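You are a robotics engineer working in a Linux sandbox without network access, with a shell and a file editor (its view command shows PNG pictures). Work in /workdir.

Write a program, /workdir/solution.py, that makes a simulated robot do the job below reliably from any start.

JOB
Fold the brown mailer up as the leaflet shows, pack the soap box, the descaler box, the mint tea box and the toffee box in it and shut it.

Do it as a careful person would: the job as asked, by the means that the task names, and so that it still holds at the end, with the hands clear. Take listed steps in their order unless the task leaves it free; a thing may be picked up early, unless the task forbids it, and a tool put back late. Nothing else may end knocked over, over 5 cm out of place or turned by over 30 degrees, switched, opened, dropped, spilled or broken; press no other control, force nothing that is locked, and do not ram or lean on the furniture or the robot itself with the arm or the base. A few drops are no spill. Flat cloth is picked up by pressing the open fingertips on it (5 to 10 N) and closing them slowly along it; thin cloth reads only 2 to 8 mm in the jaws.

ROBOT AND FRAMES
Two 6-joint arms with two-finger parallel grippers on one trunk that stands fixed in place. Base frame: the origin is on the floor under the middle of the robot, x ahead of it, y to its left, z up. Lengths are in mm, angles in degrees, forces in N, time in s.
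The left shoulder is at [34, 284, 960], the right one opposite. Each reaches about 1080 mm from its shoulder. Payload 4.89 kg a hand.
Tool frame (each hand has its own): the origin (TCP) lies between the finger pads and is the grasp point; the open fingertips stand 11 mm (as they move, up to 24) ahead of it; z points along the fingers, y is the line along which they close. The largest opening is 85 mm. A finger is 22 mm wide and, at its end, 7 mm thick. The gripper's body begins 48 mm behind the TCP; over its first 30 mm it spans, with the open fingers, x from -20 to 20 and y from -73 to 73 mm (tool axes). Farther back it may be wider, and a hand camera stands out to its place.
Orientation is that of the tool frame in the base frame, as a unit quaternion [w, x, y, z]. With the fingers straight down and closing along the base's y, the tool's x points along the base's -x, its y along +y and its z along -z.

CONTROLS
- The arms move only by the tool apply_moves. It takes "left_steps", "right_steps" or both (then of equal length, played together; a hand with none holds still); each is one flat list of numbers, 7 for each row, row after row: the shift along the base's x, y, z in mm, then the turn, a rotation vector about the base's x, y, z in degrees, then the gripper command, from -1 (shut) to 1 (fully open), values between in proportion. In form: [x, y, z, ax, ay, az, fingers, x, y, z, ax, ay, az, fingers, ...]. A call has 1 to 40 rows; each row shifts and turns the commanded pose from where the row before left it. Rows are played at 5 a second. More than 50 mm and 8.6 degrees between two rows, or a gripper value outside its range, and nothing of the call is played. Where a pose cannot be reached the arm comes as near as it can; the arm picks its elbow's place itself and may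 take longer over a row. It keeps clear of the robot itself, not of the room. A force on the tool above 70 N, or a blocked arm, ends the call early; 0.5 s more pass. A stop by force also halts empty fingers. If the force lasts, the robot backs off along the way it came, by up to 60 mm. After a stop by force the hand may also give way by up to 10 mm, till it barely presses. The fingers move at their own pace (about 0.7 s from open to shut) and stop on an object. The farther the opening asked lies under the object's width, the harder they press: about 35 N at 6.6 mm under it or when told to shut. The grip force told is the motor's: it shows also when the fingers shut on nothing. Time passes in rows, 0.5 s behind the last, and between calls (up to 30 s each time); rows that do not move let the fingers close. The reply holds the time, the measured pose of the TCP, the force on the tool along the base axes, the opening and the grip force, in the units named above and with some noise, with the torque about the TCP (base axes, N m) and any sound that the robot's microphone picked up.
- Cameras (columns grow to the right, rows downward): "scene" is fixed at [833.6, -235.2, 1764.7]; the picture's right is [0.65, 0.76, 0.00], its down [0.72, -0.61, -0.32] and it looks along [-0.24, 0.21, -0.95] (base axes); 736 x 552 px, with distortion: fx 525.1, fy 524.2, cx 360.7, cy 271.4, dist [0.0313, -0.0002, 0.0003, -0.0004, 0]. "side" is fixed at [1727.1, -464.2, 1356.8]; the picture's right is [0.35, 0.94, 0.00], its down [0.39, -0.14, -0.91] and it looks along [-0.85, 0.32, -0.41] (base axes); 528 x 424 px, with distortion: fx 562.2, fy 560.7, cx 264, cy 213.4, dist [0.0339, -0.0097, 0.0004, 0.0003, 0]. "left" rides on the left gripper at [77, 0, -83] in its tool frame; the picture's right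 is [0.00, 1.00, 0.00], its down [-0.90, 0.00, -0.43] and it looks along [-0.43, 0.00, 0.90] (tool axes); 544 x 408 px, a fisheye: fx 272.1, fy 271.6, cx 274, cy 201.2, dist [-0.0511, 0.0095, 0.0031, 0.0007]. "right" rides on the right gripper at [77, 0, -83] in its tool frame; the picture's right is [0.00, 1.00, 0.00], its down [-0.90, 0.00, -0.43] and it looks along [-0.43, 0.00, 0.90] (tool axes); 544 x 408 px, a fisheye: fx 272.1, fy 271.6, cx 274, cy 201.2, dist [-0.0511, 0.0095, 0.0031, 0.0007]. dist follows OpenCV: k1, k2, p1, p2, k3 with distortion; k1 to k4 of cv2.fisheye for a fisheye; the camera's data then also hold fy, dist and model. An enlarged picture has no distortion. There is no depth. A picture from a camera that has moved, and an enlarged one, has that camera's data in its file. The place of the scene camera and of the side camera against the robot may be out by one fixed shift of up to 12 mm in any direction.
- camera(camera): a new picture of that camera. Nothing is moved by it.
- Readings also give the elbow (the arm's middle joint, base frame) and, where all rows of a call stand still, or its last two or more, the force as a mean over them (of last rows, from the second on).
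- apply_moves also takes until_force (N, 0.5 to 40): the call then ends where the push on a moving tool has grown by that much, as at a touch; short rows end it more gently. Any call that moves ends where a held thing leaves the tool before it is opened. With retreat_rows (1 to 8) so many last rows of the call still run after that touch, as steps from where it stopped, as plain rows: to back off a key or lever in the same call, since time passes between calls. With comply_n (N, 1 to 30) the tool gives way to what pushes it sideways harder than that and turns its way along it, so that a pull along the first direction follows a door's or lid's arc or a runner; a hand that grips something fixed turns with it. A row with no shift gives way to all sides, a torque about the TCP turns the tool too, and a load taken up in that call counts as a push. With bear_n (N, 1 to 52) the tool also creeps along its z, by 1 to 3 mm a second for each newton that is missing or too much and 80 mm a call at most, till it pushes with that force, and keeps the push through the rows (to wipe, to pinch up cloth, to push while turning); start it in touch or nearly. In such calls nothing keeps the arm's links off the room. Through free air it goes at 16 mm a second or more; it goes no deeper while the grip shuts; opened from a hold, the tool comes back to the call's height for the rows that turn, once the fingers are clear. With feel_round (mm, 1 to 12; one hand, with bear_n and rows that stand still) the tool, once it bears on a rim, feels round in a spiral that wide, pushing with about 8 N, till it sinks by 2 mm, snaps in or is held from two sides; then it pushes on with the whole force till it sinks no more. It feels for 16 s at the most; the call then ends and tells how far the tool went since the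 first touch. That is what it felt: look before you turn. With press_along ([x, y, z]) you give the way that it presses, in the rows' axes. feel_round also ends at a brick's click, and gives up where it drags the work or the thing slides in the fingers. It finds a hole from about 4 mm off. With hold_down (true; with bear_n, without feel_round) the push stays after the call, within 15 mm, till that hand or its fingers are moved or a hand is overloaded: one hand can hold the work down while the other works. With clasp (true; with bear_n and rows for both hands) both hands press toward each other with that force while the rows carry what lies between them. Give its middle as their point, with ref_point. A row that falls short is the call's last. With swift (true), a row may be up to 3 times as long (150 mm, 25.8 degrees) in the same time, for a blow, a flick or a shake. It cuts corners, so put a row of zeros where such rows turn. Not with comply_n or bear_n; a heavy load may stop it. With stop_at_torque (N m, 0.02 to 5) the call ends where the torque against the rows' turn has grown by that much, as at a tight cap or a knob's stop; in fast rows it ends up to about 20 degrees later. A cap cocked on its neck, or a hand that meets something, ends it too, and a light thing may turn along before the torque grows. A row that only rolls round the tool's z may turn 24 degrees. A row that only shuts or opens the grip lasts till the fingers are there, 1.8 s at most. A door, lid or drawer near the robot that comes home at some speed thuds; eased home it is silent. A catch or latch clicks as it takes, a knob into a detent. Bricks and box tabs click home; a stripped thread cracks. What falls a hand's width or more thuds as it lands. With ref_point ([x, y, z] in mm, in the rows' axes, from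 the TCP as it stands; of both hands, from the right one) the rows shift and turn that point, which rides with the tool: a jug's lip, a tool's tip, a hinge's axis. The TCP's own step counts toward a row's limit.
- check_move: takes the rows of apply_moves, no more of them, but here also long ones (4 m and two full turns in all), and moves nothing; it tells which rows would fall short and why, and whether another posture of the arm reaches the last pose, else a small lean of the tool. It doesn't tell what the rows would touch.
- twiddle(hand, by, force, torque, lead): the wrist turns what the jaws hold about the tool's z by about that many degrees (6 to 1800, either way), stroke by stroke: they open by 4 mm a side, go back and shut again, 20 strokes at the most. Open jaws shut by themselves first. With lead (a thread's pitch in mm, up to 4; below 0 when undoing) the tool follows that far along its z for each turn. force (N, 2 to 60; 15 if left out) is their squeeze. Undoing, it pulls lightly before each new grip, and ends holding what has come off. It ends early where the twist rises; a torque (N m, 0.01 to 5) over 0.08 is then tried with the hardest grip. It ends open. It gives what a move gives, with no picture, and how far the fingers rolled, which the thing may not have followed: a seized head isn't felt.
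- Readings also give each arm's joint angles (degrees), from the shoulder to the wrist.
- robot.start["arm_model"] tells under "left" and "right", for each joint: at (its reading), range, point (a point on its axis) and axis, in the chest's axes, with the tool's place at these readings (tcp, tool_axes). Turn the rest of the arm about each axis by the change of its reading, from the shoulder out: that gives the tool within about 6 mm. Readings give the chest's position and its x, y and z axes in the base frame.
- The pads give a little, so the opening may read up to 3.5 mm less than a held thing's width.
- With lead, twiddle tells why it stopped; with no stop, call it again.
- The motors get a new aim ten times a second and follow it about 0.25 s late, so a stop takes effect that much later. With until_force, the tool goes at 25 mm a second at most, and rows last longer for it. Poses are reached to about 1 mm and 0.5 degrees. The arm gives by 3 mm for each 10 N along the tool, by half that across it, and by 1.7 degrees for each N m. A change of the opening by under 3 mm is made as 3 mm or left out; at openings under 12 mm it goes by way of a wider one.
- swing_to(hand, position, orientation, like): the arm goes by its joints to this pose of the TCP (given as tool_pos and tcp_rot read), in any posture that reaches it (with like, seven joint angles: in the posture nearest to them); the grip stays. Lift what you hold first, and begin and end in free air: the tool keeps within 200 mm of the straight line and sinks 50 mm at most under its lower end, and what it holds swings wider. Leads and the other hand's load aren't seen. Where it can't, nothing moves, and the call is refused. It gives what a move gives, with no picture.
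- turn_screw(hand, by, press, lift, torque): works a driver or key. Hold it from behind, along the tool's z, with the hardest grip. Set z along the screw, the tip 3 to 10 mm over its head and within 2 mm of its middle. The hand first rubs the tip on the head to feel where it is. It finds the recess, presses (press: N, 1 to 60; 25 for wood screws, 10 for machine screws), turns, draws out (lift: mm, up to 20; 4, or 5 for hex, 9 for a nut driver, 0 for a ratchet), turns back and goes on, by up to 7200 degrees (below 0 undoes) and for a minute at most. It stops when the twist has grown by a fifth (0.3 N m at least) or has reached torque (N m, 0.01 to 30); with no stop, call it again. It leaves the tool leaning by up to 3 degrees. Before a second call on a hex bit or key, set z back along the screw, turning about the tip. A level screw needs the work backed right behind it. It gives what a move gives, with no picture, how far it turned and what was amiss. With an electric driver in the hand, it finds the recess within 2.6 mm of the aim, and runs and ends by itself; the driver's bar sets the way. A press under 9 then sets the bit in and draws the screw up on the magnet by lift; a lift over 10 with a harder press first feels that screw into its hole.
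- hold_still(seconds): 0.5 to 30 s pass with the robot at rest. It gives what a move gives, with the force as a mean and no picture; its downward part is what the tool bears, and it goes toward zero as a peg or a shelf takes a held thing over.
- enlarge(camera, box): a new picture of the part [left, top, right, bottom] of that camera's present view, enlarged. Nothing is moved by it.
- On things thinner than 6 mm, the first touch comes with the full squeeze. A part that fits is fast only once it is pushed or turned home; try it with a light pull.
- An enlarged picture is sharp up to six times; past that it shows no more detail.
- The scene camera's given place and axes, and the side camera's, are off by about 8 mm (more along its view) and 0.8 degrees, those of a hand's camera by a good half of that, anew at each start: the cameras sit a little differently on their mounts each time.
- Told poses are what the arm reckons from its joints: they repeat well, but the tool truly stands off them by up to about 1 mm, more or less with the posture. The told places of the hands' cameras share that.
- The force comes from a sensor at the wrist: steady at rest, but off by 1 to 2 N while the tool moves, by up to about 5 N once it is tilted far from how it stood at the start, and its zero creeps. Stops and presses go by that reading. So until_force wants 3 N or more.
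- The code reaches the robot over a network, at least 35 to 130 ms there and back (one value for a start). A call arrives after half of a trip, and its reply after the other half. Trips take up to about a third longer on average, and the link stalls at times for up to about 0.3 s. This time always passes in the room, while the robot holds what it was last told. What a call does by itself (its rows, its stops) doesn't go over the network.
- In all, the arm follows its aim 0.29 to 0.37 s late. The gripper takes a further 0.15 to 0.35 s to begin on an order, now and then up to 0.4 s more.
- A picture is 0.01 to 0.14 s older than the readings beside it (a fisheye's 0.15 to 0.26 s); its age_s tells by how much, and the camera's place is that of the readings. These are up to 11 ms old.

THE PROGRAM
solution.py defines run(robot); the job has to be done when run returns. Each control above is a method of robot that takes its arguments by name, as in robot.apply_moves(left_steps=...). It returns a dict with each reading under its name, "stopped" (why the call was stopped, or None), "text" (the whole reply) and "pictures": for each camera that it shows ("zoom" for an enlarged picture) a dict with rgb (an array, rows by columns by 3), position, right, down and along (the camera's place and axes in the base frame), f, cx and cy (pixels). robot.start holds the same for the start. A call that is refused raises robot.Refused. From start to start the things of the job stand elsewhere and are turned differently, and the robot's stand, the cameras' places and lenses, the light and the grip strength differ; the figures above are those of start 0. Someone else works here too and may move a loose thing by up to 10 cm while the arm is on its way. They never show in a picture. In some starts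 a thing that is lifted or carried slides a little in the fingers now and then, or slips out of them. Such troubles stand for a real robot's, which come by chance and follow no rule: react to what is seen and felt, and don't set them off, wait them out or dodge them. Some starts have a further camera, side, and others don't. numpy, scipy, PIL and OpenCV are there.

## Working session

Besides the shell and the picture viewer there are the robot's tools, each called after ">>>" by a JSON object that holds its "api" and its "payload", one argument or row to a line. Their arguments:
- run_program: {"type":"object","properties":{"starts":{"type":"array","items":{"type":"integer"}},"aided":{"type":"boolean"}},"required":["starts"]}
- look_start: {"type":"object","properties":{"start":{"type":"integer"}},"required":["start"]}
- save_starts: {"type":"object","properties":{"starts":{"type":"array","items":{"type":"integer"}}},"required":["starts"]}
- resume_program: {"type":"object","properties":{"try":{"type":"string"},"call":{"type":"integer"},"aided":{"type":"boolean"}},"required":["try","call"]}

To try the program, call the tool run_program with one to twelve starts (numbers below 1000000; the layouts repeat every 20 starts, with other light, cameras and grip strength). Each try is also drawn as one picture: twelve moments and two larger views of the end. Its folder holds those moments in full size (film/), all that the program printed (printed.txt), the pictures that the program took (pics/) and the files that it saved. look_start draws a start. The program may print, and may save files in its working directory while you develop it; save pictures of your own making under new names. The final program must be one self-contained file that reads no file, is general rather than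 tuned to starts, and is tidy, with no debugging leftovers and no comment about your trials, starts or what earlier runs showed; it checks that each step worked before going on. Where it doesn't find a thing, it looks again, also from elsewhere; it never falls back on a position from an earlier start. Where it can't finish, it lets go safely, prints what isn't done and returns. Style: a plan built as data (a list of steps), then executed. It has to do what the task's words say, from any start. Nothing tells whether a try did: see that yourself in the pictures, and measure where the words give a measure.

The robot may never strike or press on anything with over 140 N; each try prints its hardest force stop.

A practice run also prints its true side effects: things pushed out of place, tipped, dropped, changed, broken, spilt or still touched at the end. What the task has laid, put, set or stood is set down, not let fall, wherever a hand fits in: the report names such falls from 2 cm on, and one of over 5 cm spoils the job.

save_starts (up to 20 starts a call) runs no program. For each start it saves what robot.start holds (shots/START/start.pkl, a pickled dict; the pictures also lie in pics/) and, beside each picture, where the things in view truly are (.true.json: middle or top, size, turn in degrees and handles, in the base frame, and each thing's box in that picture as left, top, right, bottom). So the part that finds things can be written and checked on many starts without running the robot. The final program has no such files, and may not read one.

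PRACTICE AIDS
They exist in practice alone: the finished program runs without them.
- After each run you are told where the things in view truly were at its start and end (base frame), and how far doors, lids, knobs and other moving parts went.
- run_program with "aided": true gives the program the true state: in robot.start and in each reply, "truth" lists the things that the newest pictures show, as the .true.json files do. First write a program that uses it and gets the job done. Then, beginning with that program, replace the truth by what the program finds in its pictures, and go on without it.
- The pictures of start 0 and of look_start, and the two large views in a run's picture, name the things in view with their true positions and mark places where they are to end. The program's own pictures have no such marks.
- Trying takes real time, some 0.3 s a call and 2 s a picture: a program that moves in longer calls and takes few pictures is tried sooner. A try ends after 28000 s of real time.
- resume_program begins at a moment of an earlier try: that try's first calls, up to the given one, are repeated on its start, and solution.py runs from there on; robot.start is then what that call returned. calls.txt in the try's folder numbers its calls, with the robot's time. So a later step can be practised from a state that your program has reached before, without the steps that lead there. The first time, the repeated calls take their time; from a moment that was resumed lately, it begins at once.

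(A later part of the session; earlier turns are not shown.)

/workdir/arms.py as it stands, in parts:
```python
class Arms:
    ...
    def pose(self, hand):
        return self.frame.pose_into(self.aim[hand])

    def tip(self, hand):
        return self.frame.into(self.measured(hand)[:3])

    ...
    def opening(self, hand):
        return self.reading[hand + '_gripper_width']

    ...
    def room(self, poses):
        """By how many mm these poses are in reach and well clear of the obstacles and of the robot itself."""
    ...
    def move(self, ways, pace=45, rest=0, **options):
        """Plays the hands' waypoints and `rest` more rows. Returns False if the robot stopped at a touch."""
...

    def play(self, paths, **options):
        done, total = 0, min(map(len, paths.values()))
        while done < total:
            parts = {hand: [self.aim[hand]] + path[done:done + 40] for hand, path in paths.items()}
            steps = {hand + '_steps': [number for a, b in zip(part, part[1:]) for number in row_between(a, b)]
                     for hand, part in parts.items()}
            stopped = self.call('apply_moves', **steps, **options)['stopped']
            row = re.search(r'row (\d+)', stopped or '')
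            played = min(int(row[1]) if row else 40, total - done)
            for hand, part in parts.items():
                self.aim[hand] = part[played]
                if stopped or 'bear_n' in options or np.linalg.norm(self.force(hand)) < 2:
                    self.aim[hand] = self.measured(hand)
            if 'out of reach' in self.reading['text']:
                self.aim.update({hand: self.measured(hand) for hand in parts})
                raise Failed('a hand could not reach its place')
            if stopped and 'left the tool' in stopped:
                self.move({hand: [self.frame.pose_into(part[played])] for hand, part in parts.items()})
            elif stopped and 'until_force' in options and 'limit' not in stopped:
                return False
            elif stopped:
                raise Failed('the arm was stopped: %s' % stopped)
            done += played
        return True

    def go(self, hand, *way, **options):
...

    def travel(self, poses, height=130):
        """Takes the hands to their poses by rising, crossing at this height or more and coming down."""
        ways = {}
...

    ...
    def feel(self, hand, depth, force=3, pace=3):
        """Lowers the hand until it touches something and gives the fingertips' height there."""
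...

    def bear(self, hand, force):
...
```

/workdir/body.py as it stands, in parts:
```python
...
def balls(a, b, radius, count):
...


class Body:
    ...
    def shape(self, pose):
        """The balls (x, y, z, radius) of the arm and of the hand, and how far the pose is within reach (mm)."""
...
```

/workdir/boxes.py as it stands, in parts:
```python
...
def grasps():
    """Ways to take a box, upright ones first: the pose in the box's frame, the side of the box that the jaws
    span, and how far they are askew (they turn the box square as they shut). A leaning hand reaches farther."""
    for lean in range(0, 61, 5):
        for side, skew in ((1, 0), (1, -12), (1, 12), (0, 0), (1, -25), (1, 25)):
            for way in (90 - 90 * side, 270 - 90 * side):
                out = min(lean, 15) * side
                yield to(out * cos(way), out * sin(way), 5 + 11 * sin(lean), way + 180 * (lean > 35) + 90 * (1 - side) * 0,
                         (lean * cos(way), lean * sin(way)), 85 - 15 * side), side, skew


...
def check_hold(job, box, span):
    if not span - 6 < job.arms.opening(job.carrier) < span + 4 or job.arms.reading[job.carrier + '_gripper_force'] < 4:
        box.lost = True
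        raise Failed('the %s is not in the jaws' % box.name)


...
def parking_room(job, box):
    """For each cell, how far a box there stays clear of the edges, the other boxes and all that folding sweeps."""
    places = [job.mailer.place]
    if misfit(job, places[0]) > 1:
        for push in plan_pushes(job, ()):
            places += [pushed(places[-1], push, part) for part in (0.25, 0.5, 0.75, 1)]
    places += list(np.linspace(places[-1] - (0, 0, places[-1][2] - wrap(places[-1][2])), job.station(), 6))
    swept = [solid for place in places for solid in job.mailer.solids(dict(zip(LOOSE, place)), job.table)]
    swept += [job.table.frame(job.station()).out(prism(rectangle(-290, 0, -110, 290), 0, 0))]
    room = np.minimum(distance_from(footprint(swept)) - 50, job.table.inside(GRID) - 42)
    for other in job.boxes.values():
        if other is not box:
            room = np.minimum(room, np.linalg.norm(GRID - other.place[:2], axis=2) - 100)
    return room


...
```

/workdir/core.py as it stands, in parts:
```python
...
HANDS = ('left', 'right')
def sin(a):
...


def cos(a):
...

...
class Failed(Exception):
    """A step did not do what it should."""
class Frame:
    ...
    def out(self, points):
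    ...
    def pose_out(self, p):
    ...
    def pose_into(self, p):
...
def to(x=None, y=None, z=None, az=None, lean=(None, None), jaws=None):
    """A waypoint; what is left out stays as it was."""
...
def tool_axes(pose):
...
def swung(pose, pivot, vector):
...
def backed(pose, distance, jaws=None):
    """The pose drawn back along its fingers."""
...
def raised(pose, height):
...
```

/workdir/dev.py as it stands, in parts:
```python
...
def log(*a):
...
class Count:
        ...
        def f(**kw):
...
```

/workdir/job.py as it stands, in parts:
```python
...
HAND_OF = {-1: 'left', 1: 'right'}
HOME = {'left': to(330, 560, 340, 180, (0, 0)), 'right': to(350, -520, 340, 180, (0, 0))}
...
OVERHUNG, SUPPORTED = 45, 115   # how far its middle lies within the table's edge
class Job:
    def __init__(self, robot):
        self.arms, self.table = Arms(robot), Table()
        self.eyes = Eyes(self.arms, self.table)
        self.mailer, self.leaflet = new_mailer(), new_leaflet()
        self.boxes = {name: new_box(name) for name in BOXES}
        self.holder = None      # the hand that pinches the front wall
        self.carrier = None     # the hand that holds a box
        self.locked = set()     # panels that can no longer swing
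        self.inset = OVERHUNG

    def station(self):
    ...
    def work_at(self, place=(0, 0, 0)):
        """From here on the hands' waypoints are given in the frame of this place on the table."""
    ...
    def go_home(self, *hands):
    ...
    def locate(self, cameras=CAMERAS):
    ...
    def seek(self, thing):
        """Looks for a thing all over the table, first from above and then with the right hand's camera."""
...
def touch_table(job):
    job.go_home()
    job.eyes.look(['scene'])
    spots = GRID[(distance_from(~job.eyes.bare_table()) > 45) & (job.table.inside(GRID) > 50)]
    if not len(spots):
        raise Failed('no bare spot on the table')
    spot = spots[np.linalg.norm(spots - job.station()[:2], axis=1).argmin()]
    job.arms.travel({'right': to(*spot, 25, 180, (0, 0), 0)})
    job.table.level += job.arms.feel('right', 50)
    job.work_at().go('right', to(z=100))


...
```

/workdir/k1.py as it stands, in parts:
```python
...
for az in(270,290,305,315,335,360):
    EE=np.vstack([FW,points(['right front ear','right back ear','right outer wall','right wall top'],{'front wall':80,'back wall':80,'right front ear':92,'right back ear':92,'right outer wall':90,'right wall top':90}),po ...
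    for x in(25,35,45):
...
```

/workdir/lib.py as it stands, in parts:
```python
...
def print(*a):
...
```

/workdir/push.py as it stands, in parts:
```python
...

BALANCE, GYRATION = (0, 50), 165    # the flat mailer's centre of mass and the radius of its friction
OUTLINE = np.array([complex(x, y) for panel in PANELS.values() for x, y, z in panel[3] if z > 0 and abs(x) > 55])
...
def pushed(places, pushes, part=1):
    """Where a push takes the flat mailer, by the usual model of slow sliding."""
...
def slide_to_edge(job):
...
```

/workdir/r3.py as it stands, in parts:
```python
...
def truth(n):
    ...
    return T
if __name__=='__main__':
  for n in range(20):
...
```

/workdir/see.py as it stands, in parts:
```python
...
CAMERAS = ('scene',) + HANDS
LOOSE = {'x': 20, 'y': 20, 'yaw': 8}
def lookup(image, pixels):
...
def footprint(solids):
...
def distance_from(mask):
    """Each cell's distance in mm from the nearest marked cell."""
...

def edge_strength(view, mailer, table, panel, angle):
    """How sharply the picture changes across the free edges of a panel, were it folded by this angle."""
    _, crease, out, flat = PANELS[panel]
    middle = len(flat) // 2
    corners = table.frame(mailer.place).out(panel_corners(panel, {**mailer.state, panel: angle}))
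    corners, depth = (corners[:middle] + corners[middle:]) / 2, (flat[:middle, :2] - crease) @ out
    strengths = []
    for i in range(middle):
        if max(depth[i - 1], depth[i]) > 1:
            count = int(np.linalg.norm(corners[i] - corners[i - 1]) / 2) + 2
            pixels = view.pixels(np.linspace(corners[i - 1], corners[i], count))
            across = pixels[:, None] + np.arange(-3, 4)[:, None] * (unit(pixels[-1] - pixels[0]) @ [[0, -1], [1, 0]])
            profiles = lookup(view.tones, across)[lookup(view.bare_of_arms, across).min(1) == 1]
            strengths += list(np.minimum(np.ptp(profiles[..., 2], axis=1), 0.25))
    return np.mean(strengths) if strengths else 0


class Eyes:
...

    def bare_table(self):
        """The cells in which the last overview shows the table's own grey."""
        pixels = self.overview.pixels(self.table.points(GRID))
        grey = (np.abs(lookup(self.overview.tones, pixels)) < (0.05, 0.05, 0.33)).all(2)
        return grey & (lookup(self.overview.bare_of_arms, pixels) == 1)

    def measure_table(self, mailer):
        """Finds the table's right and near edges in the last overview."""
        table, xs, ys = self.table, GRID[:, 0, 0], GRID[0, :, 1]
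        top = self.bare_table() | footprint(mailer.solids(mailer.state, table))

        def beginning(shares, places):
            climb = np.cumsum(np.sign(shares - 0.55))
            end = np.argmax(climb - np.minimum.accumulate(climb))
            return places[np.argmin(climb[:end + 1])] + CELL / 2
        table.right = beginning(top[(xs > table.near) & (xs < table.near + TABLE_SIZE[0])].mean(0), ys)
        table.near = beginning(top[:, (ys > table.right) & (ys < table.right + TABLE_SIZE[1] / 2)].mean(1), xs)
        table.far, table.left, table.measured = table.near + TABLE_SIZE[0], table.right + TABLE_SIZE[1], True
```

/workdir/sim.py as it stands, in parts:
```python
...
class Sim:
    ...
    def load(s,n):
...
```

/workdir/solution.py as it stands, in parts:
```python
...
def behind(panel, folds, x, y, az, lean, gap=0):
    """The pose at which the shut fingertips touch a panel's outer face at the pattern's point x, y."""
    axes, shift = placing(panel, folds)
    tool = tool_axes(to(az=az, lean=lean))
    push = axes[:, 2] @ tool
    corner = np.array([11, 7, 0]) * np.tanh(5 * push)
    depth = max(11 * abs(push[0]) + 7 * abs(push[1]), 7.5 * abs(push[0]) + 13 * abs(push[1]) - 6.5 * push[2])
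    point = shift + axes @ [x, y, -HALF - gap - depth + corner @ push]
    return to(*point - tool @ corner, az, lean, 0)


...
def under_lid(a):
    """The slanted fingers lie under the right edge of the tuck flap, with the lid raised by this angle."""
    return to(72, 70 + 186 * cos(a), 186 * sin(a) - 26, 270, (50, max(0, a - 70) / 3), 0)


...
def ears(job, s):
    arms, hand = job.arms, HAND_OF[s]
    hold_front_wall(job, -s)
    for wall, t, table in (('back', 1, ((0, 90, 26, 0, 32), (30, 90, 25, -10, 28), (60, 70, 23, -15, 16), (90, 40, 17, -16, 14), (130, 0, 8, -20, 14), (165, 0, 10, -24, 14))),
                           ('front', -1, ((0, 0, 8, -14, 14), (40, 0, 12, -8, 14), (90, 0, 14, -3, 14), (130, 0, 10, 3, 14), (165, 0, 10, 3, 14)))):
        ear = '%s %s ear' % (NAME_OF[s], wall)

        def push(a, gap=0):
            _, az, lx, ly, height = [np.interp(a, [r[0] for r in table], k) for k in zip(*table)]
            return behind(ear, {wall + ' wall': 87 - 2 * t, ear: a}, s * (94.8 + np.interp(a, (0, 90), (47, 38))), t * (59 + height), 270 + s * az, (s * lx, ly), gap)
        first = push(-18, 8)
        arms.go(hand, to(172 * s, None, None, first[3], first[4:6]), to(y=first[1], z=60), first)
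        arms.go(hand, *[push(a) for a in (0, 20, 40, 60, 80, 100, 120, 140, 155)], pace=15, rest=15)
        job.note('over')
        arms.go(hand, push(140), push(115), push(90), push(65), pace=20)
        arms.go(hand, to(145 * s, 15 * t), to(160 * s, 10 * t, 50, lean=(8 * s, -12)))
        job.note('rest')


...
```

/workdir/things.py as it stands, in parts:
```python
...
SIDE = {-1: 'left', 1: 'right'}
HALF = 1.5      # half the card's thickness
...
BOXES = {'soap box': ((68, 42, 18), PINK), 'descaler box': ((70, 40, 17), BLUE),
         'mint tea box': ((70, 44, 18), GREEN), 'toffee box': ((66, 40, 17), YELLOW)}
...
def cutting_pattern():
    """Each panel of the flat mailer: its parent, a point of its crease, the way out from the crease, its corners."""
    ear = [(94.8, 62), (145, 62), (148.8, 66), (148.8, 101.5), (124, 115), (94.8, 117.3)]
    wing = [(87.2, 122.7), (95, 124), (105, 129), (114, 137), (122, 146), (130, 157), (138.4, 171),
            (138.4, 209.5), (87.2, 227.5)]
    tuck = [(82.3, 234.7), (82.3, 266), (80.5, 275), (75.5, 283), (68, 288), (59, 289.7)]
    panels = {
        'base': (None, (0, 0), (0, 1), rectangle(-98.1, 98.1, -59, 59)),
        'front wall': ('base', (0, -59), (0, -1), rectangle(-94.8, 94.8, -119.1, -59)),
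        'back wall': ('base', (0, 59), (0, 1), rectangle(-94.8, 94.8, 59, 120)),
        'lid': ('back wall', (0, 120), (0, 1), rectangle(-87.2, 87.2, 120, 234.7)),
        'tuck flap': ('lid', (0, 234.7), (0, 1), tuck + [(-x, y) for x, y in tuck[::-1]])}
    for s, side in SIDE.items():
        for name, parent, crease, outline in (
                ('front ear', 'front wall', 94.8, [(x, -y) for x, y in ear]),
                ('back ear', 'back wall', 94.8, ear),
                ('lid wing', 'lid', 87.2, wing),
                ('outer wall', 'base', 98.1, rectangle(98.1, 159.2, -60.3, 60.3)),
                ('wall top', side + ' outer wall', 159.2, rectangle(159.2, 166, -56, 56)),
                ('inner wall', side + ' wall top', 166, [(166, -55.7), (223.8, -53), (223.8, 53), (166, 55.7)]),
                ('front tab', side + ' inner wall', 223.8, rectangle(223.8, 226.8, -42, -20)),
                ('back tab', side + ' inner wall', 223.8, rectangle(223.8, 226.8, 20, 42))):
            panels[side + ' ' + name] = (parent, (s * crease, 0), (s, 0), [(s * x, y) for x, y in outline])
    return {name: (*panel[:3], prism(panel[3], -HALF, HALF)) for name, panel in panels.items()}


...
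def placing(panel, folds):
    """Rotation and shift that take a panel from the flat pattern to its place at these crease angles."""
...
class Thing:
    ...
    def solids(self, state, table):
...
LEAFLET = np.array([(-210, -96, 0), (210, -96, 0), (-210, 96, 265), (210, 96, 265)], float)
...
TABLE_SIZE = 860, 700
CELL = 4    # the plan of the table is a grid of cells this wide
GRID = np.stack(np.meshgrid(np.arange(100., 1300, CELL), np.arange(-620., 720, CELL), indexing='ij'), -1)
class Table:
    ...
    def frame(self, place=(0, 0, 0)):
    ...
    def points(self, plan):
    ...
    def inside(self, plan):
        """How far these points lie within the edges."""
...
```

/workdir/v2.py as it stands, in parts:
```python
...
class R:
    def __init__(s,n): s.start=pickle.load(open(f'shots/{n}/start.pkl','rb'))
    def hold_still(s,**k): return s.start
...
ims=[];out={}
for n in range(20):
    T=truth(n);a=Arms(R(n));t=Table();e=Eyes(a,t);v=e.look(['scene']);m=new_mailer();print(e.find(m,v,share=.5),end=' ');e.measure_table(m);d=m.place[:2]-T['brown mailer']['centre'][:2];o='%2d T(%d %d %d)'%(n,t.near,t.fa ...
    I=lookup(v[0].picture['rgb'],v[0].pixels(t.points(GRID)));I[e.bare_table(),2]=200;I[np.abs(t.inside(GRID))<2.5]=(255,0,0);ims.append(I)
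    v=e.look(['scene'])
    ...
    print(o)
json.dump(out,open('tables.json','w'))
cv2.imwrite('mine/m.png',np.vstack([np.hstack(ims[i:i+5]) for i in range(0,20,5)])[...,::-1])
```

```bash
cd /workdir && python - <<'E'
s=open('see.py').read()
s=s[:s.index("    def bare_table(self):")]+'''    def bare_table(self):
        """1 for the cells in which the last overview shows the table's own grey, -1 for others, 0 for hidden ones."""
        pixels = self.overview.pixels(self.table.points(GRID))
        grey = (np.abs(lookup(self.overview.tones, pixels)) < (0.05, 0.05, 0.36)).all(2)
        return np.where(grey, 1, -1) * (lookup(self.overview.bare_of_arms, pixels) == 1)

    def measure_table(self, mailer):
        """Finds the table's right and near edges in the last overview."""
        table, xs, ys = self.table, GRID[:, 0, 0], GRID[0, :, 1]
        top = np.where(footprint(mailer.solids(mailer.state, table)), 1, self.bare_table())

        def beginning(votes, places):
            climb = np.cumsum(np.where(votes > 0, 1, -1))
            end = np.argmax(climb - np.minimum.accumulate(climb))
            return places[np.argmin(climb[:end + 1])] + CELL / 2
        table.right = beginning(top[(xs > table.near) & (xs < table.far)].sum(0), ys)
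        table.near = beginning(top[:, (ys > table.right) & (ys < table.right + TABLE_SIZE[1] / 2)].sum(1), xs)
        table.far, table.left, table.measured = table.near + TABLE_SIZE[0], table.right + TABLE_SIZE[1], True
'''
open('see.py','w').write(s)
s=open('job.py').read().replace("distance_from(~job.eyes.bare_table())","distance_from(job.eyes.bare_table() < 1)");open('job.py','w').write(s)
s=open('boxes.py').read().replace(" + 90 * (1 - side) * 0","");open('boxes.py','w').write(s)
s=open('v2.py').read().replace("e.bare_table(),2","e.bare_table()>0,2");open('v2.py','w').write(s)
E
python v2.py | cut -c1-28 | paste - - - -; 
cat > fold.py <<'E'


# ---------------------------------------------------------------- holding the mailer

def aside(s):
    """Where the hand of side s waits and watches."""
    return to(210 * s, -30, 130, 270 + 65 * s, (10 * s, 0), 0)


def press_down(job, x, y, lean, jaws=0, force=30, cameras=CAMERAS):
    """The left hand holds the flat card down on the table at this point."""
    over = to(x, y, 110, 180, (-lean, 0), jaws)
    job.arms.travel({'left': over}, 60)
    expected = job.mailer.place
    arms = job.locate(cameras)
    if np.abs(job.mailer.place - expected).max() > 8:
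        raise Failed('the mailer has moved')
    arms.go('left', raised(over, -50), to(z=18))
    arms.feel('left', 22, 5, 5)
    arms.bear('left', force)
    job.locate(cameras)
    if np.linalg.norm(arms.tip('left') - (x, y, 3)) > 10:
        raise Failed('the left hand has missed the card')


def hold_front_wall(job, s):
    """The hand of side s pinches the front wall upright and, if need be, slides the mailer to its station."""
    arms, hand, other = job.work_at(job.mailer.place), HAND_OF[s], HAND_OF[-s]
    if job.holder != hand:
        y, jaws = (-59, 30) if job.holder else (-66, 44)
        over = to(62 * s, y, 130, 270 + 90 * s, (12 * s, 0), jaws)
        arms.travel({HAND_OF[side]: aside(side) for side in SIDE if HAND_OF[side] != job.holder})
        if not job.holder:
            job.locate()
            arms.move({other: [aside(-s)], hand: [aside(s), over]})
            job.locate()
        arms.go(hand, over, to(z=34))
        arms.go(hand, to(y=-59, jaws=20), to(jaws=0), rest=4, pace=10)
        if not 1 < arms.opening(hand) < 8:
            raise Failed('the front wall is not in the jaws')
        release_front_wall(job)
        job.holder, job.mailer.state['front wall'] = hand, 90
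        job.locate()
    if (np.abs(job.mailer.place - job.station()) > (10, 7, 3)).any():
        there = job.table.frame(job.station())
        arms.move({each: [arms.frame.pose_into(there.pose_out(arms.pose(each)))] for each in HANDS}, pace=12)
        job.mailer.place = job.station()
        job.locate()
    return arms


def release_front_wall(job):
    for s, hand in HAND_OF.items():
        if job.holder == hand:
            job.work_at(job.mailer.place).jaws(hand, 24)
            job.holder = None
            job.arms.travel({hand: aside(s)})


def check_folds(job, hand, angles):
    """Notes the angles at which panels should now rest, and has the hand's camera confirm that they are folded."""
    job.mailer.state.update(angles)
    job.locate()
    for panel, angle in angles.items():
        strengths = {a: edge_strength(job.eyes.views[hand], job.mailer, job.table, panel, a)
                     for a in range(-21, angle + 25, 3)}
        job.curve = panel, strengths


# ---------------------------------------------------------------- folding the tray
# Card springs back by nearly half, so each crease is bent far past square and held there for a while.

def behind(panel, folds, x, y, az, lean, gap=0):
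    """The pose at which the shut fingertips touch a panel's outer face at the pattern's point x, y."""
    axes, shift = placing(panel, folds)
    tool = tool_axes(to(az=az, lean=lean))
    push = axes[:, 2] @ tool
    corner = np.array([11, 7, 0]) * np.tanh(5 * push)
    depth = max(11 * abs(push[0]) + 7 * abs(push[1]), 7.5 * abs(push[0]) + 13 * abs(push[1]) - 6.5 * push[2])
    point = shift + axes @ [x, y, -HALF - gap - depth + corner @ push]
    return to(*point - tool @ corner, az, lean, 0)


def fold_front_wall(job):
    """The right fingers come up under the end of the wall that juts out over the table's edge."""
    def push(a, out=48):
        lean = np.interp(a, (90, 130), (15, 0)), np.interp(a, (40, 120), (-30, -12))
        return behind('front wall', {'front wall': a}, np.interp(a, (30, 110), (80, 45)), -59 - out, 270, lean)
    slide_to_edge(job)
    arms = job.work_at(job.mailer.place)
    arms.travel({'right': to(80, -150, 110, 270, (15, -30), 0)})
    press_down(job, -10, 22, 25)
    arms.go('right', to(80, -150, 60), to(z=-14), to(y=-122))
    arms.go('right', *[push(a, 53) for a in (10, 30, 50)], *map(push, (70, 90, 110, 125, 138, 150)), pace=10, rest=35)
    arms.go('right', *map(push, (125, 100, 75, 60)), to(z=100), pace=15)
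    job.mailer.state.update({'left front ear': -9, 'right front ear': -9})
    arms.travel({hand: aside(s) for s, hand in HAND_OF.items()})
    check_folds(job, 'right', {'front wall': 80})


def under_lid(a):
    """The slanted fingers lie under the right edge of the tuck flap, with the lid raised by this angle."""
    return to(72, 70 + 186 * cos(a), 186 * sin(a) - 26, 270, (50, max(0, a - 70) / 3), 0)


def fold_back_wall(job):
    """The right fingers raise the wall by way of the lid, and then crease it from behind."""
    def push(a):
        return behind('back wall', {'back wall': a}, -30, 109, 340, (0, np.interp(a, (100, 150), (25, 10))))
    arms = hold_front_wall(job, 1)
    release_front_wall(job)
    press_down(job, -10, 22, 25)
    arms.go('right', to(170, -60, 110, 270, (20, 0)), to(130, 256, 50, lean=(50, 0)), to(z=-40))
    arms.go('right', *map(under_lid, range(-3, 70, 6)), pace=25, rest=10)
    arms.go('right', *map(under_lid, range(63, 10, -6)), pace=25)
    job.mailer.state.update({'back wall': 26, 'lid': 0})
    press_down(job, -185, 0, 15, 85, 40, ['scene', 'left'])
    arms.go('right', *map(under_lid, range(15, 125, 6)), pace=25, rest=5)
    arms.go('right', *map(under_lid, range(117, 40, -6)), pace=25)
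    arms.go('right', to(y=240, z=80, lean=(30, 10)), to(-30, 220, 50, 340, (0, 18)), to(y=170, z=30, lean=(0, 25)))
    job.mailer.state.update({'back wall': 84, 'left back ear': -8, 'right back ear': -8})
    arms.go('right', to(y=115, z=42), *map(push, (90, 110, 125, 138, 147, 154)), pace=10, rest=35)
    arms.go('right', *map(push, (138, 125, 100, 75)), to(y=130), pace=15)
    arms.go('right', to(200, 130, 60, lean=(5, 10)))
    arms.travel({hand: aside(s) for s, hand in HAND_OF.items()})
    check_folds(job, 'right', {'back wall': 84})


# How the hand stands as it folds an ear: the ear's angles, and for these the hand's roll, its lean outward, its lean
# to the back and its height.
EAR_STANCES = {'back': ((0, 30, 60, 90, 130, 165), (90, 90, 70, 40, 0, 0), (26, 25, 23, 17, 8, 10),
                        (0, -10, -15, -16, -20, -24), (32, 28, 16, 14, 14, 14)),
               'front': ((0, 40, 90, 130), (0, 0, 0, 0), (8, 12, 14, 10), (-14, -8, -3, 3), (14, 14, 14, 14))}


def fold_ears(job, s):
    arms, hand = hold_front_wall(job, -s), HAND_OF[s]
    for wall, t in (('back', 1), ('front', -1)):
        ear, (angles, *stances) = '%s %s ear' % (SIDE[s], wall), EAR_STANCES[wall]

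        def push(a, gap=0):
            roll, outward, back, height = [np.interp(a, angles, stance) for stance in stances]
            return behind(ear, {wall + ' wall': 87 - 2 * t, ear: a}, s * np.interp(a, (0, 90), (141.8, 132.8)),
                          t * (59 + height), 270 + s * roll, (s * outward, back), gap)
        first = push(-18, 8)
        arms.go(hand, to(172 * s, None, None, first[3], first[4:6]), to(y=first[1], z=60), first)
        arms.go(hand, *map(push, range(0, 141, 20)), push(155), pace=15, rest=15)
        arms.go(hand, *map(push, (140, 115, 90, 65)), pace=20)
        arms.go(hand, to(145 * s, 15 * t), to(160 * s, 10 * t, 50, lean=(8 * s, -12)))
    arms.travel({hand: aside(s)})
    check_folds(job, hand, {'%s %s ear' % (SIDE[s], wall): 85 for wall in EAR_STANCES})


def fold_outer_wall(job, s, tilt):
    """The fingers lift the side flap by its edge. Where it lies on the table, the holding hand tips the tray first."""
    def under(a, tip=0):
        x, z = 196.2 * cos(tip) - 98.1 + 125.7 * cos(a), 196.2 * sin(tip) + 125.7 * sin(a)
        lean = np.interp(a, (5, 65), (35, 0))
        return to(s * (x - 20 * sin(lean) + 13 * cos(lean)), -31, z - 20 * cos(lean) - 13 * sin(lean),
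                  270, (s * lean, lean / 3), 0)

    def tipped(tip):
        return swung(level, np.array([-98.1 * s, 0, 0]), [0, -s * tip, 0])
    arms, hand, other = hold_front_wall(job, -s), HAND_OF[s], HAND_OF[-s]
    level, first = arms.pose(other), under(tilt - 4, tilt)
    arms.travel({hand: to(first[0] + 25 * s, first[1], 130, first[3], first[4:6], 0)})
    arms.go(other, *map(tipped, np.linspace(0, tilt, 5)), pace=12)
    arms.go(hand, to(z=first[2]), first, pace=25)
    steps = np.linspace([tilt, tilt], [45, 0], 6)
    arms.move({hand: [under(*step) for step in steps], other: [tipped(tip) for _, tip in steps]}, pace=12)
    arms.go(hand, *map(under, range(50, 91, 10)), under(94), pace=25, rest=15)
    arms.go(hand, *map(under, (80, 65, 50, 38)))
    arms.travel({hand: aside(s)})
    check_folds(job, hand, {SIDE[s] + ' outer wall': 46})


def roll_inner_wall(job, s):
    """The inner finger rolls the wall over while the outer one backs it; a pinch near the floor locks its tabs."""
    def pad_at(x, z, jaws, lean=0):
        return to(s * (x + jaws / 2 * cos(lean)), -3, z - jaws / 2 * sin(lean), 270, (s * lean, -5), jaws)
    job.inset = SUPPORTED if s > 0 else OVERHUNG
    arms, hand = hold_front_wall(job, -s), HAND_OF[s]
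    # A nudge on the lid's wing stands the back wall upright, so that its ear lies low enough.
    arms.go(hand, to(185 * s, 0, 135, 270 + 90 * s, (15 * s, 0), 0), to(y=145), to(126 * s))
    arms.go(hand, to(y=62), to(y=100), pace=15)
    arms.go(hand, to(185 * s), to(y=0), pad_at(222, 130, 0), pad_at(222, 45, 0))
    arms.go(hand, pad_at(200, 68, 0), pad_at(174, 88, 0), pad_at(143, 100, 0), pad_at(111, 104, 0), pace=20)
    arms.go(hand, pad_at(90, 100, 20, 5), pad_at(75, 90, 40), pad_at(64, 75, 50), pad_at(58, 60, 50),
            pad_at(58, 48, 46), pad_at(65, 38, 38), pace=8)
    arms.go(hand, pad_at(68, 20, 34, -3), pad_at(72, 14, 34, -7), pace=8)
    arms.go(hand, pad_at(77, 15, 28, -6), to(), pad_at(82, 17, 22, -4), to(), pad_at(86, 19, 16, -2), to(),
            pad_at(90, 20, 10), to(), to(s * 94.7, jaws=0), pace=2, rest=3)
    if not 5 < arms.opening(hand) < 13:
        raise Failed('the side wall is not in the jaws')
    arms.shift(hand, z=-3)
    arms.jaws(hand, 20)
    arms.go(hand, to(z=85), to(jaws=0), rest=3)
    if not 61 < arms.feel(hand, 25) < 70:
        raise Failed('the side wall does not stand')
    arms.bear(hand, 8)
    arms.bear(hand, 25)
    arms.travel({hand: aside(s)})
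    panels = ['%s %s' % (SIDE[s], part) for part in ('outer wall', 'wall top', 'inner wall', 'front ear', 'back ear')]
    job.mailer.state.update(dict.fromkeys(panels, 90))
    job.locked.update(panels)
    job.locate()
E
cat > shut.py <<'E'


# ---------------------------------------------------------------- shutting

TRAY = {'front wall': 90, 'back wall': 90}


def bend_wing(job, s):
    def push(a, gap=0):
        lean, roll = np.interp(a, (90, 160), (14, 27)), np.interp(a, (0, 90, 160), (130, 80, 24))
        return behind(wing, {**TRAY, 'lid': 8 * cos(a) * (a > 5), wing: a}, s * 123, 162,
                      270 + s * roll, (s * lean * sin(a), lean * cos(a)), gap)
    arms, hand, wing = hold_front_wall(job, -s), HAND_OF[s], SIDE[s] + ' lid wing'
    first = push(0, 12)
    arms.go(hand, to(190 * s, 20, 130, first[3], (0, 8), 0), to(y=first[1] + 15), first)
    arms.go(hand, *map(push, range(15, 151, 15)), push(162), pace=15, rest=35)
    arms.go(hand, *map(push, range(140, 69, -10)), pace=15)
    arms.go(hand, to(170 * s), aside(s))
    check_folds(job, hand, {wing: 94})


def bend_tuck_flap(job):
    """The flap is bent less than the other panels: its spring against the front wall keeps the lid shut."""
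    def grip(a, lid, jaws=0, out=8):
        axes, shift = placing('tuck flap', {**TRAY, 'lid': lid, 'tuck flap': a})
        return to(*shift + axes @ [35, 234.7 + out, 0], 360, (0, -a - lid), jaws)
    arms = hold_front_wall(job, -1)
    arms.go('right', to(z=260), grip(0, 0, 40, 80), grip(0, 0, 40), grip(0, 0), rest=3)
    if not 1 < arms.opening('right') < 8:
        raise Failed('the tuck flap is not in the jaws')
    arms.go('right', *[grip(*angles) for angles in np.linspace((0, 0), (118, -40), 15)], rest=25)
    arms.go('right', *[grip(*angles) for angles in np.linspace((118, -40), (64, -14), 7)], grip(64, -14, 24), rest=3)
    arms.go('right', grip(64, -14, 24, 80), to(z=260, lean=(0, 0)), raised(aside(1), 100))
    job.mailer.state['lid'] = -14
    check_folds(job, 'right', {'tuck flap': 65})


def on_lid(gape):
    """The hinder of the open fingers lies on the lid near its front edge, the lid being open by this angle."""
    return to(15, 59 - 102 * cos(gape) + HALF * sin(gape) - 42.5, 62.5 + 102 * sin(gape) + HALF * cos(gape), 360, (0, 0), 85)


def astride(gape, bend, out=35, jaws=58):
    """Open fingers, one on the lid and one that far out on the tuck flap, which give them these angles."""
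    fall = bend - gape
    ridge = np.array([59 - 114.7 * cos(gape), 62.5 + 114.7 * sin(gape)])
    ridge += 2.2 * np.array([sin((gape - fall) / 2), cos((gape - fall) / 2)])
    front = ridge - out * np.array([cos(fall), sin(fall)])
    back = ridge + (np.sqrt(jaws ** 2 - (out * sin(bend)) ** 2) - out * cos(bend)) * np.array([cos(gape), -sin(gape)])
    return to(15, *(front + back) / 2, 360, (0, np.degrees(np.arcsin((front[1] - back[1]) / jaws))), jaws)


def shut_lid(job):
    release_front_wall(job)
    arms = job.work_at(job.mailer.place)
    arms.travel({'left': aside(-1), 'right': raised(aside(1), 100)})
    job.locate()
    arms.travel({'left': to(-102, -62, 75, 180, (-13, -6), 0)})
    arms.go('left', to(y=-30))
    arms.feel('left', 16, 4)
    arms.bear('left', 15)
    job.locate()
    arms.travel({'right': on_lid(118)}, 255)
    arms.go('right', *map(on_lid, range(114, 33, -8)), pace=15)
    arms.go('right', astride(34, 40, 70, 85), astride(34, 45), pace=10, rest=3)
    arms.go('right', *[astride(34, bend) for bend in range(50, 111, 5)], pace=5)
    arms.go('right', astride(30, 110, 32), astride(26, 110, 28), astride(22, 108, 23), astride(18, 103, 19), pace=3)
    arms.go('right', astride(14, 99, 14), astride(10, 96, 10), astride(6, 93, 6), astride(3, 91, 3), pace=3)
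    arms.go('right', to(y=-66, z=66), pace=5)
    arms.go('right', to(z=61.5), pace=1, rest=35)
    arms.shift('right', z=20, pace=2)
    arms.travel({hand: aside(s) for s, hand in HAND_OF.items()})
    job.mailer.state.update({'lid': 90, 'tuck flap': 88})
    job.locate()
    if job.mailer.state['lid'] < 85:
        raise Failed('the lid has sprung open')
E
cat > plan.py <<'E'


# ---------------------------------------------------------------- the plan

PLAN = [
    ('find the mailer and the table', find_table),
    ("feel the table's height", touch_table),
    ('calibrate the cameras', calibrate),
    ('find the leaflet and the boxes', survey),
    *[('put the %s ready' % name, park, name) for name in BOXES],
    ('fold the front wall up', fold_front_wall),
    ('fold the back wall up', fold_back_wall),
    ('fold the left ears in', fold_ears, -1),
    ('fold the right ears in', fold_ears, 1),
    ('fold the right outer wall up', fold_outer_wall, 1, 0),
    ('fold the left outer wall up', fold_outer_wall, -1, 25),
    ('roll the left inner wall over and lock it', roll_inner_wall, -1),
    ('roll the right inner wall over and lock it', roll_inner_wall, 1),
    *[('pack the %s' % name, pack, name) for name in BOXES],
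    ("bend the lid's right wing", bend_wing, 1),
    ("bend the lid's left wing", bend_wing, -1),
    ('bend the tuck flap', bend_tuck_flap),
    ('shut the lid', shut_lid),
    ('draw the hands back', Job.go_home),
]
ATTEMPTS = 4


def let_go(job):
    """Sets down what is carried, frees both hands and draws them back."""
    arms = job.work_at()
    for hand in sorted(HANDS, key=lambda hand: hand == job.holder):
        try:
            if job.carrier == hand and arms.reading[hand + '_gripper_force'] > 4:
                arms.shift(hand, z=-arms.pose(hand)[2], pace=5, until_force=3)
            if arms.opening(hand) > 1:
                arms.jaws(hand, min(arms.opening(hand) + 16, 85))
            if arms.pose(hand)[2] < HOME[hand][2] - 50:
                arms.go(hand, backed(arms.pose(hand), 50), pace=15)
            job.go_home(hand)
        except (Failed, arms.robot.Refused) as trouble:
            print('The %s hand could not be drawn back: %s' % (hand, trouble))
    job.holder = job.carrier = None


def attempt(job, title, action, *arguments):
    try:
        for thing in (job.mailer, *job.boxes.values()):
            if thing.lost:
                job.seek(thing)
        action(job, *arguments)
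        return True
    except (Failed, job.arms.robot.Refused) as trouble:
        print('Trying to %s: %s' % (title, trouble))
        let_go(job)
        return False


def run(robot):
    job = Job(robot)
    for number, step in enumerate(PLAN):
        if not any(attempt(job, *step) for _ in range(ATTEMPTS)):
            print('Not done: ' + '; '.join(title for title, *_ in PLAN[number:]))
            return
    print('The mailer is folded, packed and shut.')
E
cat > fake.py <<'E'
"""kinematic run of the whole plan with perfect sight"""
import sys,json,pickle,time
SRC='core body arms things see job push boxes fold shut plan'.split()
for fn in SRC: exec(compile(open(fn+'.py').read(),fn+'.py','exec'))
from r3 import truth
TB=json.load(open('tables.json'))
class R:
    class Refused(Exception): pass
    def __init__(s,n): s.start=pickle.load(open(f'shots/{n}/start.pkl','rb'))
def make(n,seed=0,jit=0):
    rng=np.random.default_rng(seed);T=truth(n);j=Job(R(n));a=j.arms;t=j.table;t.near,t.right=TB[str(n)];t.far,t.left,t.measured=t.near+860,t.right+700,True
    for th in(j.mailer,j.leaflet,*j.boxes.values()):
        q=T[th.name.replace('mailer','brown mailer')];th.place=np.r_[q['centre'][:2],q['yaw']]+rng.normal(size=3)*jit
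    c=t.frame(j.leaflet.place).out(LEAFLET);a.obstacles=np.vstack([balls(*e,3,22) for e in np.linspace(c[:2],c[2:],17)]);j.rows=0;j.least=99;j.log=[];j.trace=[]
    def play(paths,**o):
        for row in zip(*paths.values()): a.aim.update(zip(paths,row));j.rows+=1
        j.least=min(j.least,*[a.room(dict(zip(paths,r))) for r in list(zip(*paths.values()))[::-3]]);j.rows+=4
        return 'until_force' not in o
    a.play=play;a.measured=lambda h:a.aim[h];a.opening=lambda h:a.aim[h][6]+6;a.reading={h+'_gripper_force':20 for h in HANDS}
    a.feel=lambda h,d,*x,**k:(a.shift(h,z=5-d),a.tip(h)[2])[1]
    j.find=lambda *x:None;j.eyes.views={h:None for h in HANDS};globals()['edge_strength']=lambda *x:0
    G=globals();pp=G.setdefault('pp0',plan_pushes)
    def pl(job,boxes):
        r=pp(job,boxes)
        if len(boxes): j.push=r[0];j.wait=1;j.log.append('push(%d %d %d %d)/%d'%(*r[0],len(r)))
        return r
    def find(th,c):
        if getattr(j,'wait',0)==2:
            G['GYRATION']=rng.uniform(135,195);j.trace+=[pushed(th.place,j.push,p) for p in(0,.5,1)];th.place=j.trace[-1];G['GYRATION']=165;j.wait=0
        elif getattr(j,'wait',0): j.wait=2
    j.find=find;G['plan_pushes']=pl;cg=G.setdefault('pu0',pick_up)
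    def pu(job,box,*x):
        r=cg(job,box,*x);j.log.append('%s:%s%d'%(box.name[:2],job.carrier[0],np.hypot(*r[0][4:6])+.5));return r
    G['pick_up']=pu
    return j
def picture(j):
    I=np.zeros((*GRID.shape[:2],3),np.uint8);I[j.table.inside(GRID)>0]=90
    for p in j.trace+list(np.linspace(j.trace[-1] if j.trace else j.mailer.place,j.station(),4)): I[footprint(j.mailer.solids(dict(zip(LOOSE,p)),j.table))]=(60,110,150)
    I[footprint(j.leaflet.solids(j.leaflet.state,j.table))]=255
    for b,c in zip(j.boxes.values(),((200,150,255),(255,120,0),(0,200,0),(0,230,255))): I[footprint(b.solids(b.state,j.table))]=c
    return I[:260,50:280]
if __name__=='__main__':
    lo,hi=map(int,sys.argv[1:3]);ims=[]
    for n in eval(sys.argv[3]):
        j=make(n);j.go_home();t0=time.time();o=''
        for i,(title,f,*x) in list(enumerate(PLAN))[lo:hi]:
            j.least=99
            try: f(j,*x)
            except Failed as e: import traceback;o+=' FAIL %s: %s %s'%(title,e,[(q.name,q.lineno) for q in traceback.extract_tb(e.__traceback__)][1:]);break
            if j.least<0: o+=' [%d:%d]'%(i,j.least)
        print(n,'%ds cpu%d'%(j.rows/5,time.time()-t0),*j.log[:12],o,flush=True);ims.append(picture(j))
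    ims+=[ims[0]*0]*(-len(ims)%7);cv2.imwrite('mine/m.png',np.vstack([np.hstack(ims[i:i+7]) for i in range(0,len(ims),7)]))
E
timeout 550 python fake.py 4 9 'range(20)'
```

```text
True  0 T(218 1078 -242) ma(	True  1 T(210 1070 -274) ma(	True  2 T(262 1122 -198) ma(	True  3 T(214 1074 -290) ma(
True  4 T(250 1110 -198) ma(	True  5 T(202 1062 -230) ma(	True  6 T(226 1086 -178) ma(	True  7 T(218 1078 -266) ma(
True  8 T(234 1094 -190) ma(	True  9 T(214 1074 -266) ma(	True 10 T(234 1094 -254) ma(	True 11 T(318 1178 -250) ma(
True 12 T(210 1070 -378) ma(	True 13 T(222 1082 -242) ma(	True 14 T(202 1062 -258) ma(	True 15 T(202 1062 -258) ma(
True 16 T(210 1070 -266) ma(	True 17 T(222 1082 -218) ma(	True 18 T(278 1138 -206) ma(	True 19 T(218 1078 -298) ma(
0 4s cpu0  FAIL put the mint tea box ready: there is no room for the arms [('park', 106), ('pu', 33), ('pick_up', 59), ('travel', 112), ('move', 75)]
1 4s cpu0  FAIL put the mint tea box ready: there is no room for the arms [('park', 106), ('pu', 33), ('pick_up', 59), ('travel', 112), ('move', 75)]
2 122s cpu4 de:r0 mi:r35 to:r25 push(-94 239 -40 38)/2 push(156 71 265 38)/1  [7:0] [8:-9]
3 5s cpu0  FAIL put the mint tea box ready: there is no room for the arms [('park', 106), ('pu', 33), ('pick_up', 59), ('travel', 112), ('move', 75)]
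4 62s cpu4 de:r0 mi:r15 to:l10  FAIL put the toffee box ready: no room to put the toffee box [('park', 116)]
5 145s cpu3 so:r0 de:r0 mi:r15 to:r20 push(156 71 245 72)/2 push(-94 239 -15 92)/1  [7:-1] [8:-9]
6 122s cpu6 de:r0 mi:r45 to:r30 push(94 239 245 24)/1 push(-94 239 -40 115)/2 push(-94 239 -40 54)/1 push(-156 71 -85 12)/1  [6:-8] FAIL fold the front wall up: there is no room for the arms [('fold_front_wall', 89), ('slide_to_edge', 92), ('travel', 112), ('move', 75)]
7 4s cpu0  FAIL put the mint tea box ready: there is no room for the arms [('park', 106), ('pu', 33), ('pick_up', 59), ('travel', 112), ('move', 75)]
8 124s cpu4 de:r0 mi:r5 to:r20 push(156 71 265 38)/2 push(-94 239 -15 115)/1  [8:-9]
9 124s cpu3 so:r0 mi:r20 to:r35 push(156 71 265 24)/2 push(-94 239 -40 115)/1  [8:-9]
10 119s cpu4 de:r0 mi:r15 to:r50 push(156 71 265 92)/1  [8:-9]
11 180s cpu7 mi:r30 to:r20 push(156 71 185 115)/1 push(156 -71 95 115)/4 push(94 239 195 72)/4 push(156 -71 95 72)/3 push(-156 -71 5 24)/2 push(156 71 265 12)/3 push(-156 -71 5 12)/2 push(156 71 185 12)/3 push(-156 -71 5 12)/2 push(156 71 205 12)/3  [6:-6] FAIL fold the front wall up: the mailer does not slide into place [('fold_front_wall', 89), ('slide_to_edge', 105)]
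12 5s cpu0  FAIL put the mint tea box ready: there is no room for the arms [('park', 106), ('pu', 33), ('pick_up', 59), ('travel', 112), ('move', 75)]
13 124s cpu3 so:r0 mi:r45 to:r10 push(-94 239 -40 72)/2 push(156 71 265 38)/1  [8:-9]
14 123s cpu3 de:r0 mi:r15 to:r15 push(156 71 265 38)/2 push(-94 239 -15 54)/1  [8:-9]
15 4s cpu0  FAIL put the mint tea box ready: there is no room for the arms [('park', 106), ('pu', 33), ('pick_up', 59), ('travel', 112), ('move', 75)]
16 128s cpu4 so:r0 mi:r5 to:r20 push(156 71 265 54)/2 push(-94 239 -15 92)/1  [8:-9]
17 4s cpu0  FAIL put the mint tea box ready: there is no room for the arms [('park', 106), ('pu', 33), ('pick_up', 59), ('travel', 112), ('move', 75)]
18 5s cpu0  FAIL put the descaler box ready: there is no room for the arms [('park', 106), ('pu', 33), ('pick_up', 59), ('travel', 112), ('move', 75)]
19 5s cpu0  FAIL put the mint tea box ready: there is no room for the arms [('park', 106), ('pu', 33), ('pick_up', 59), ('travel', 112), ('move', 75)]
```

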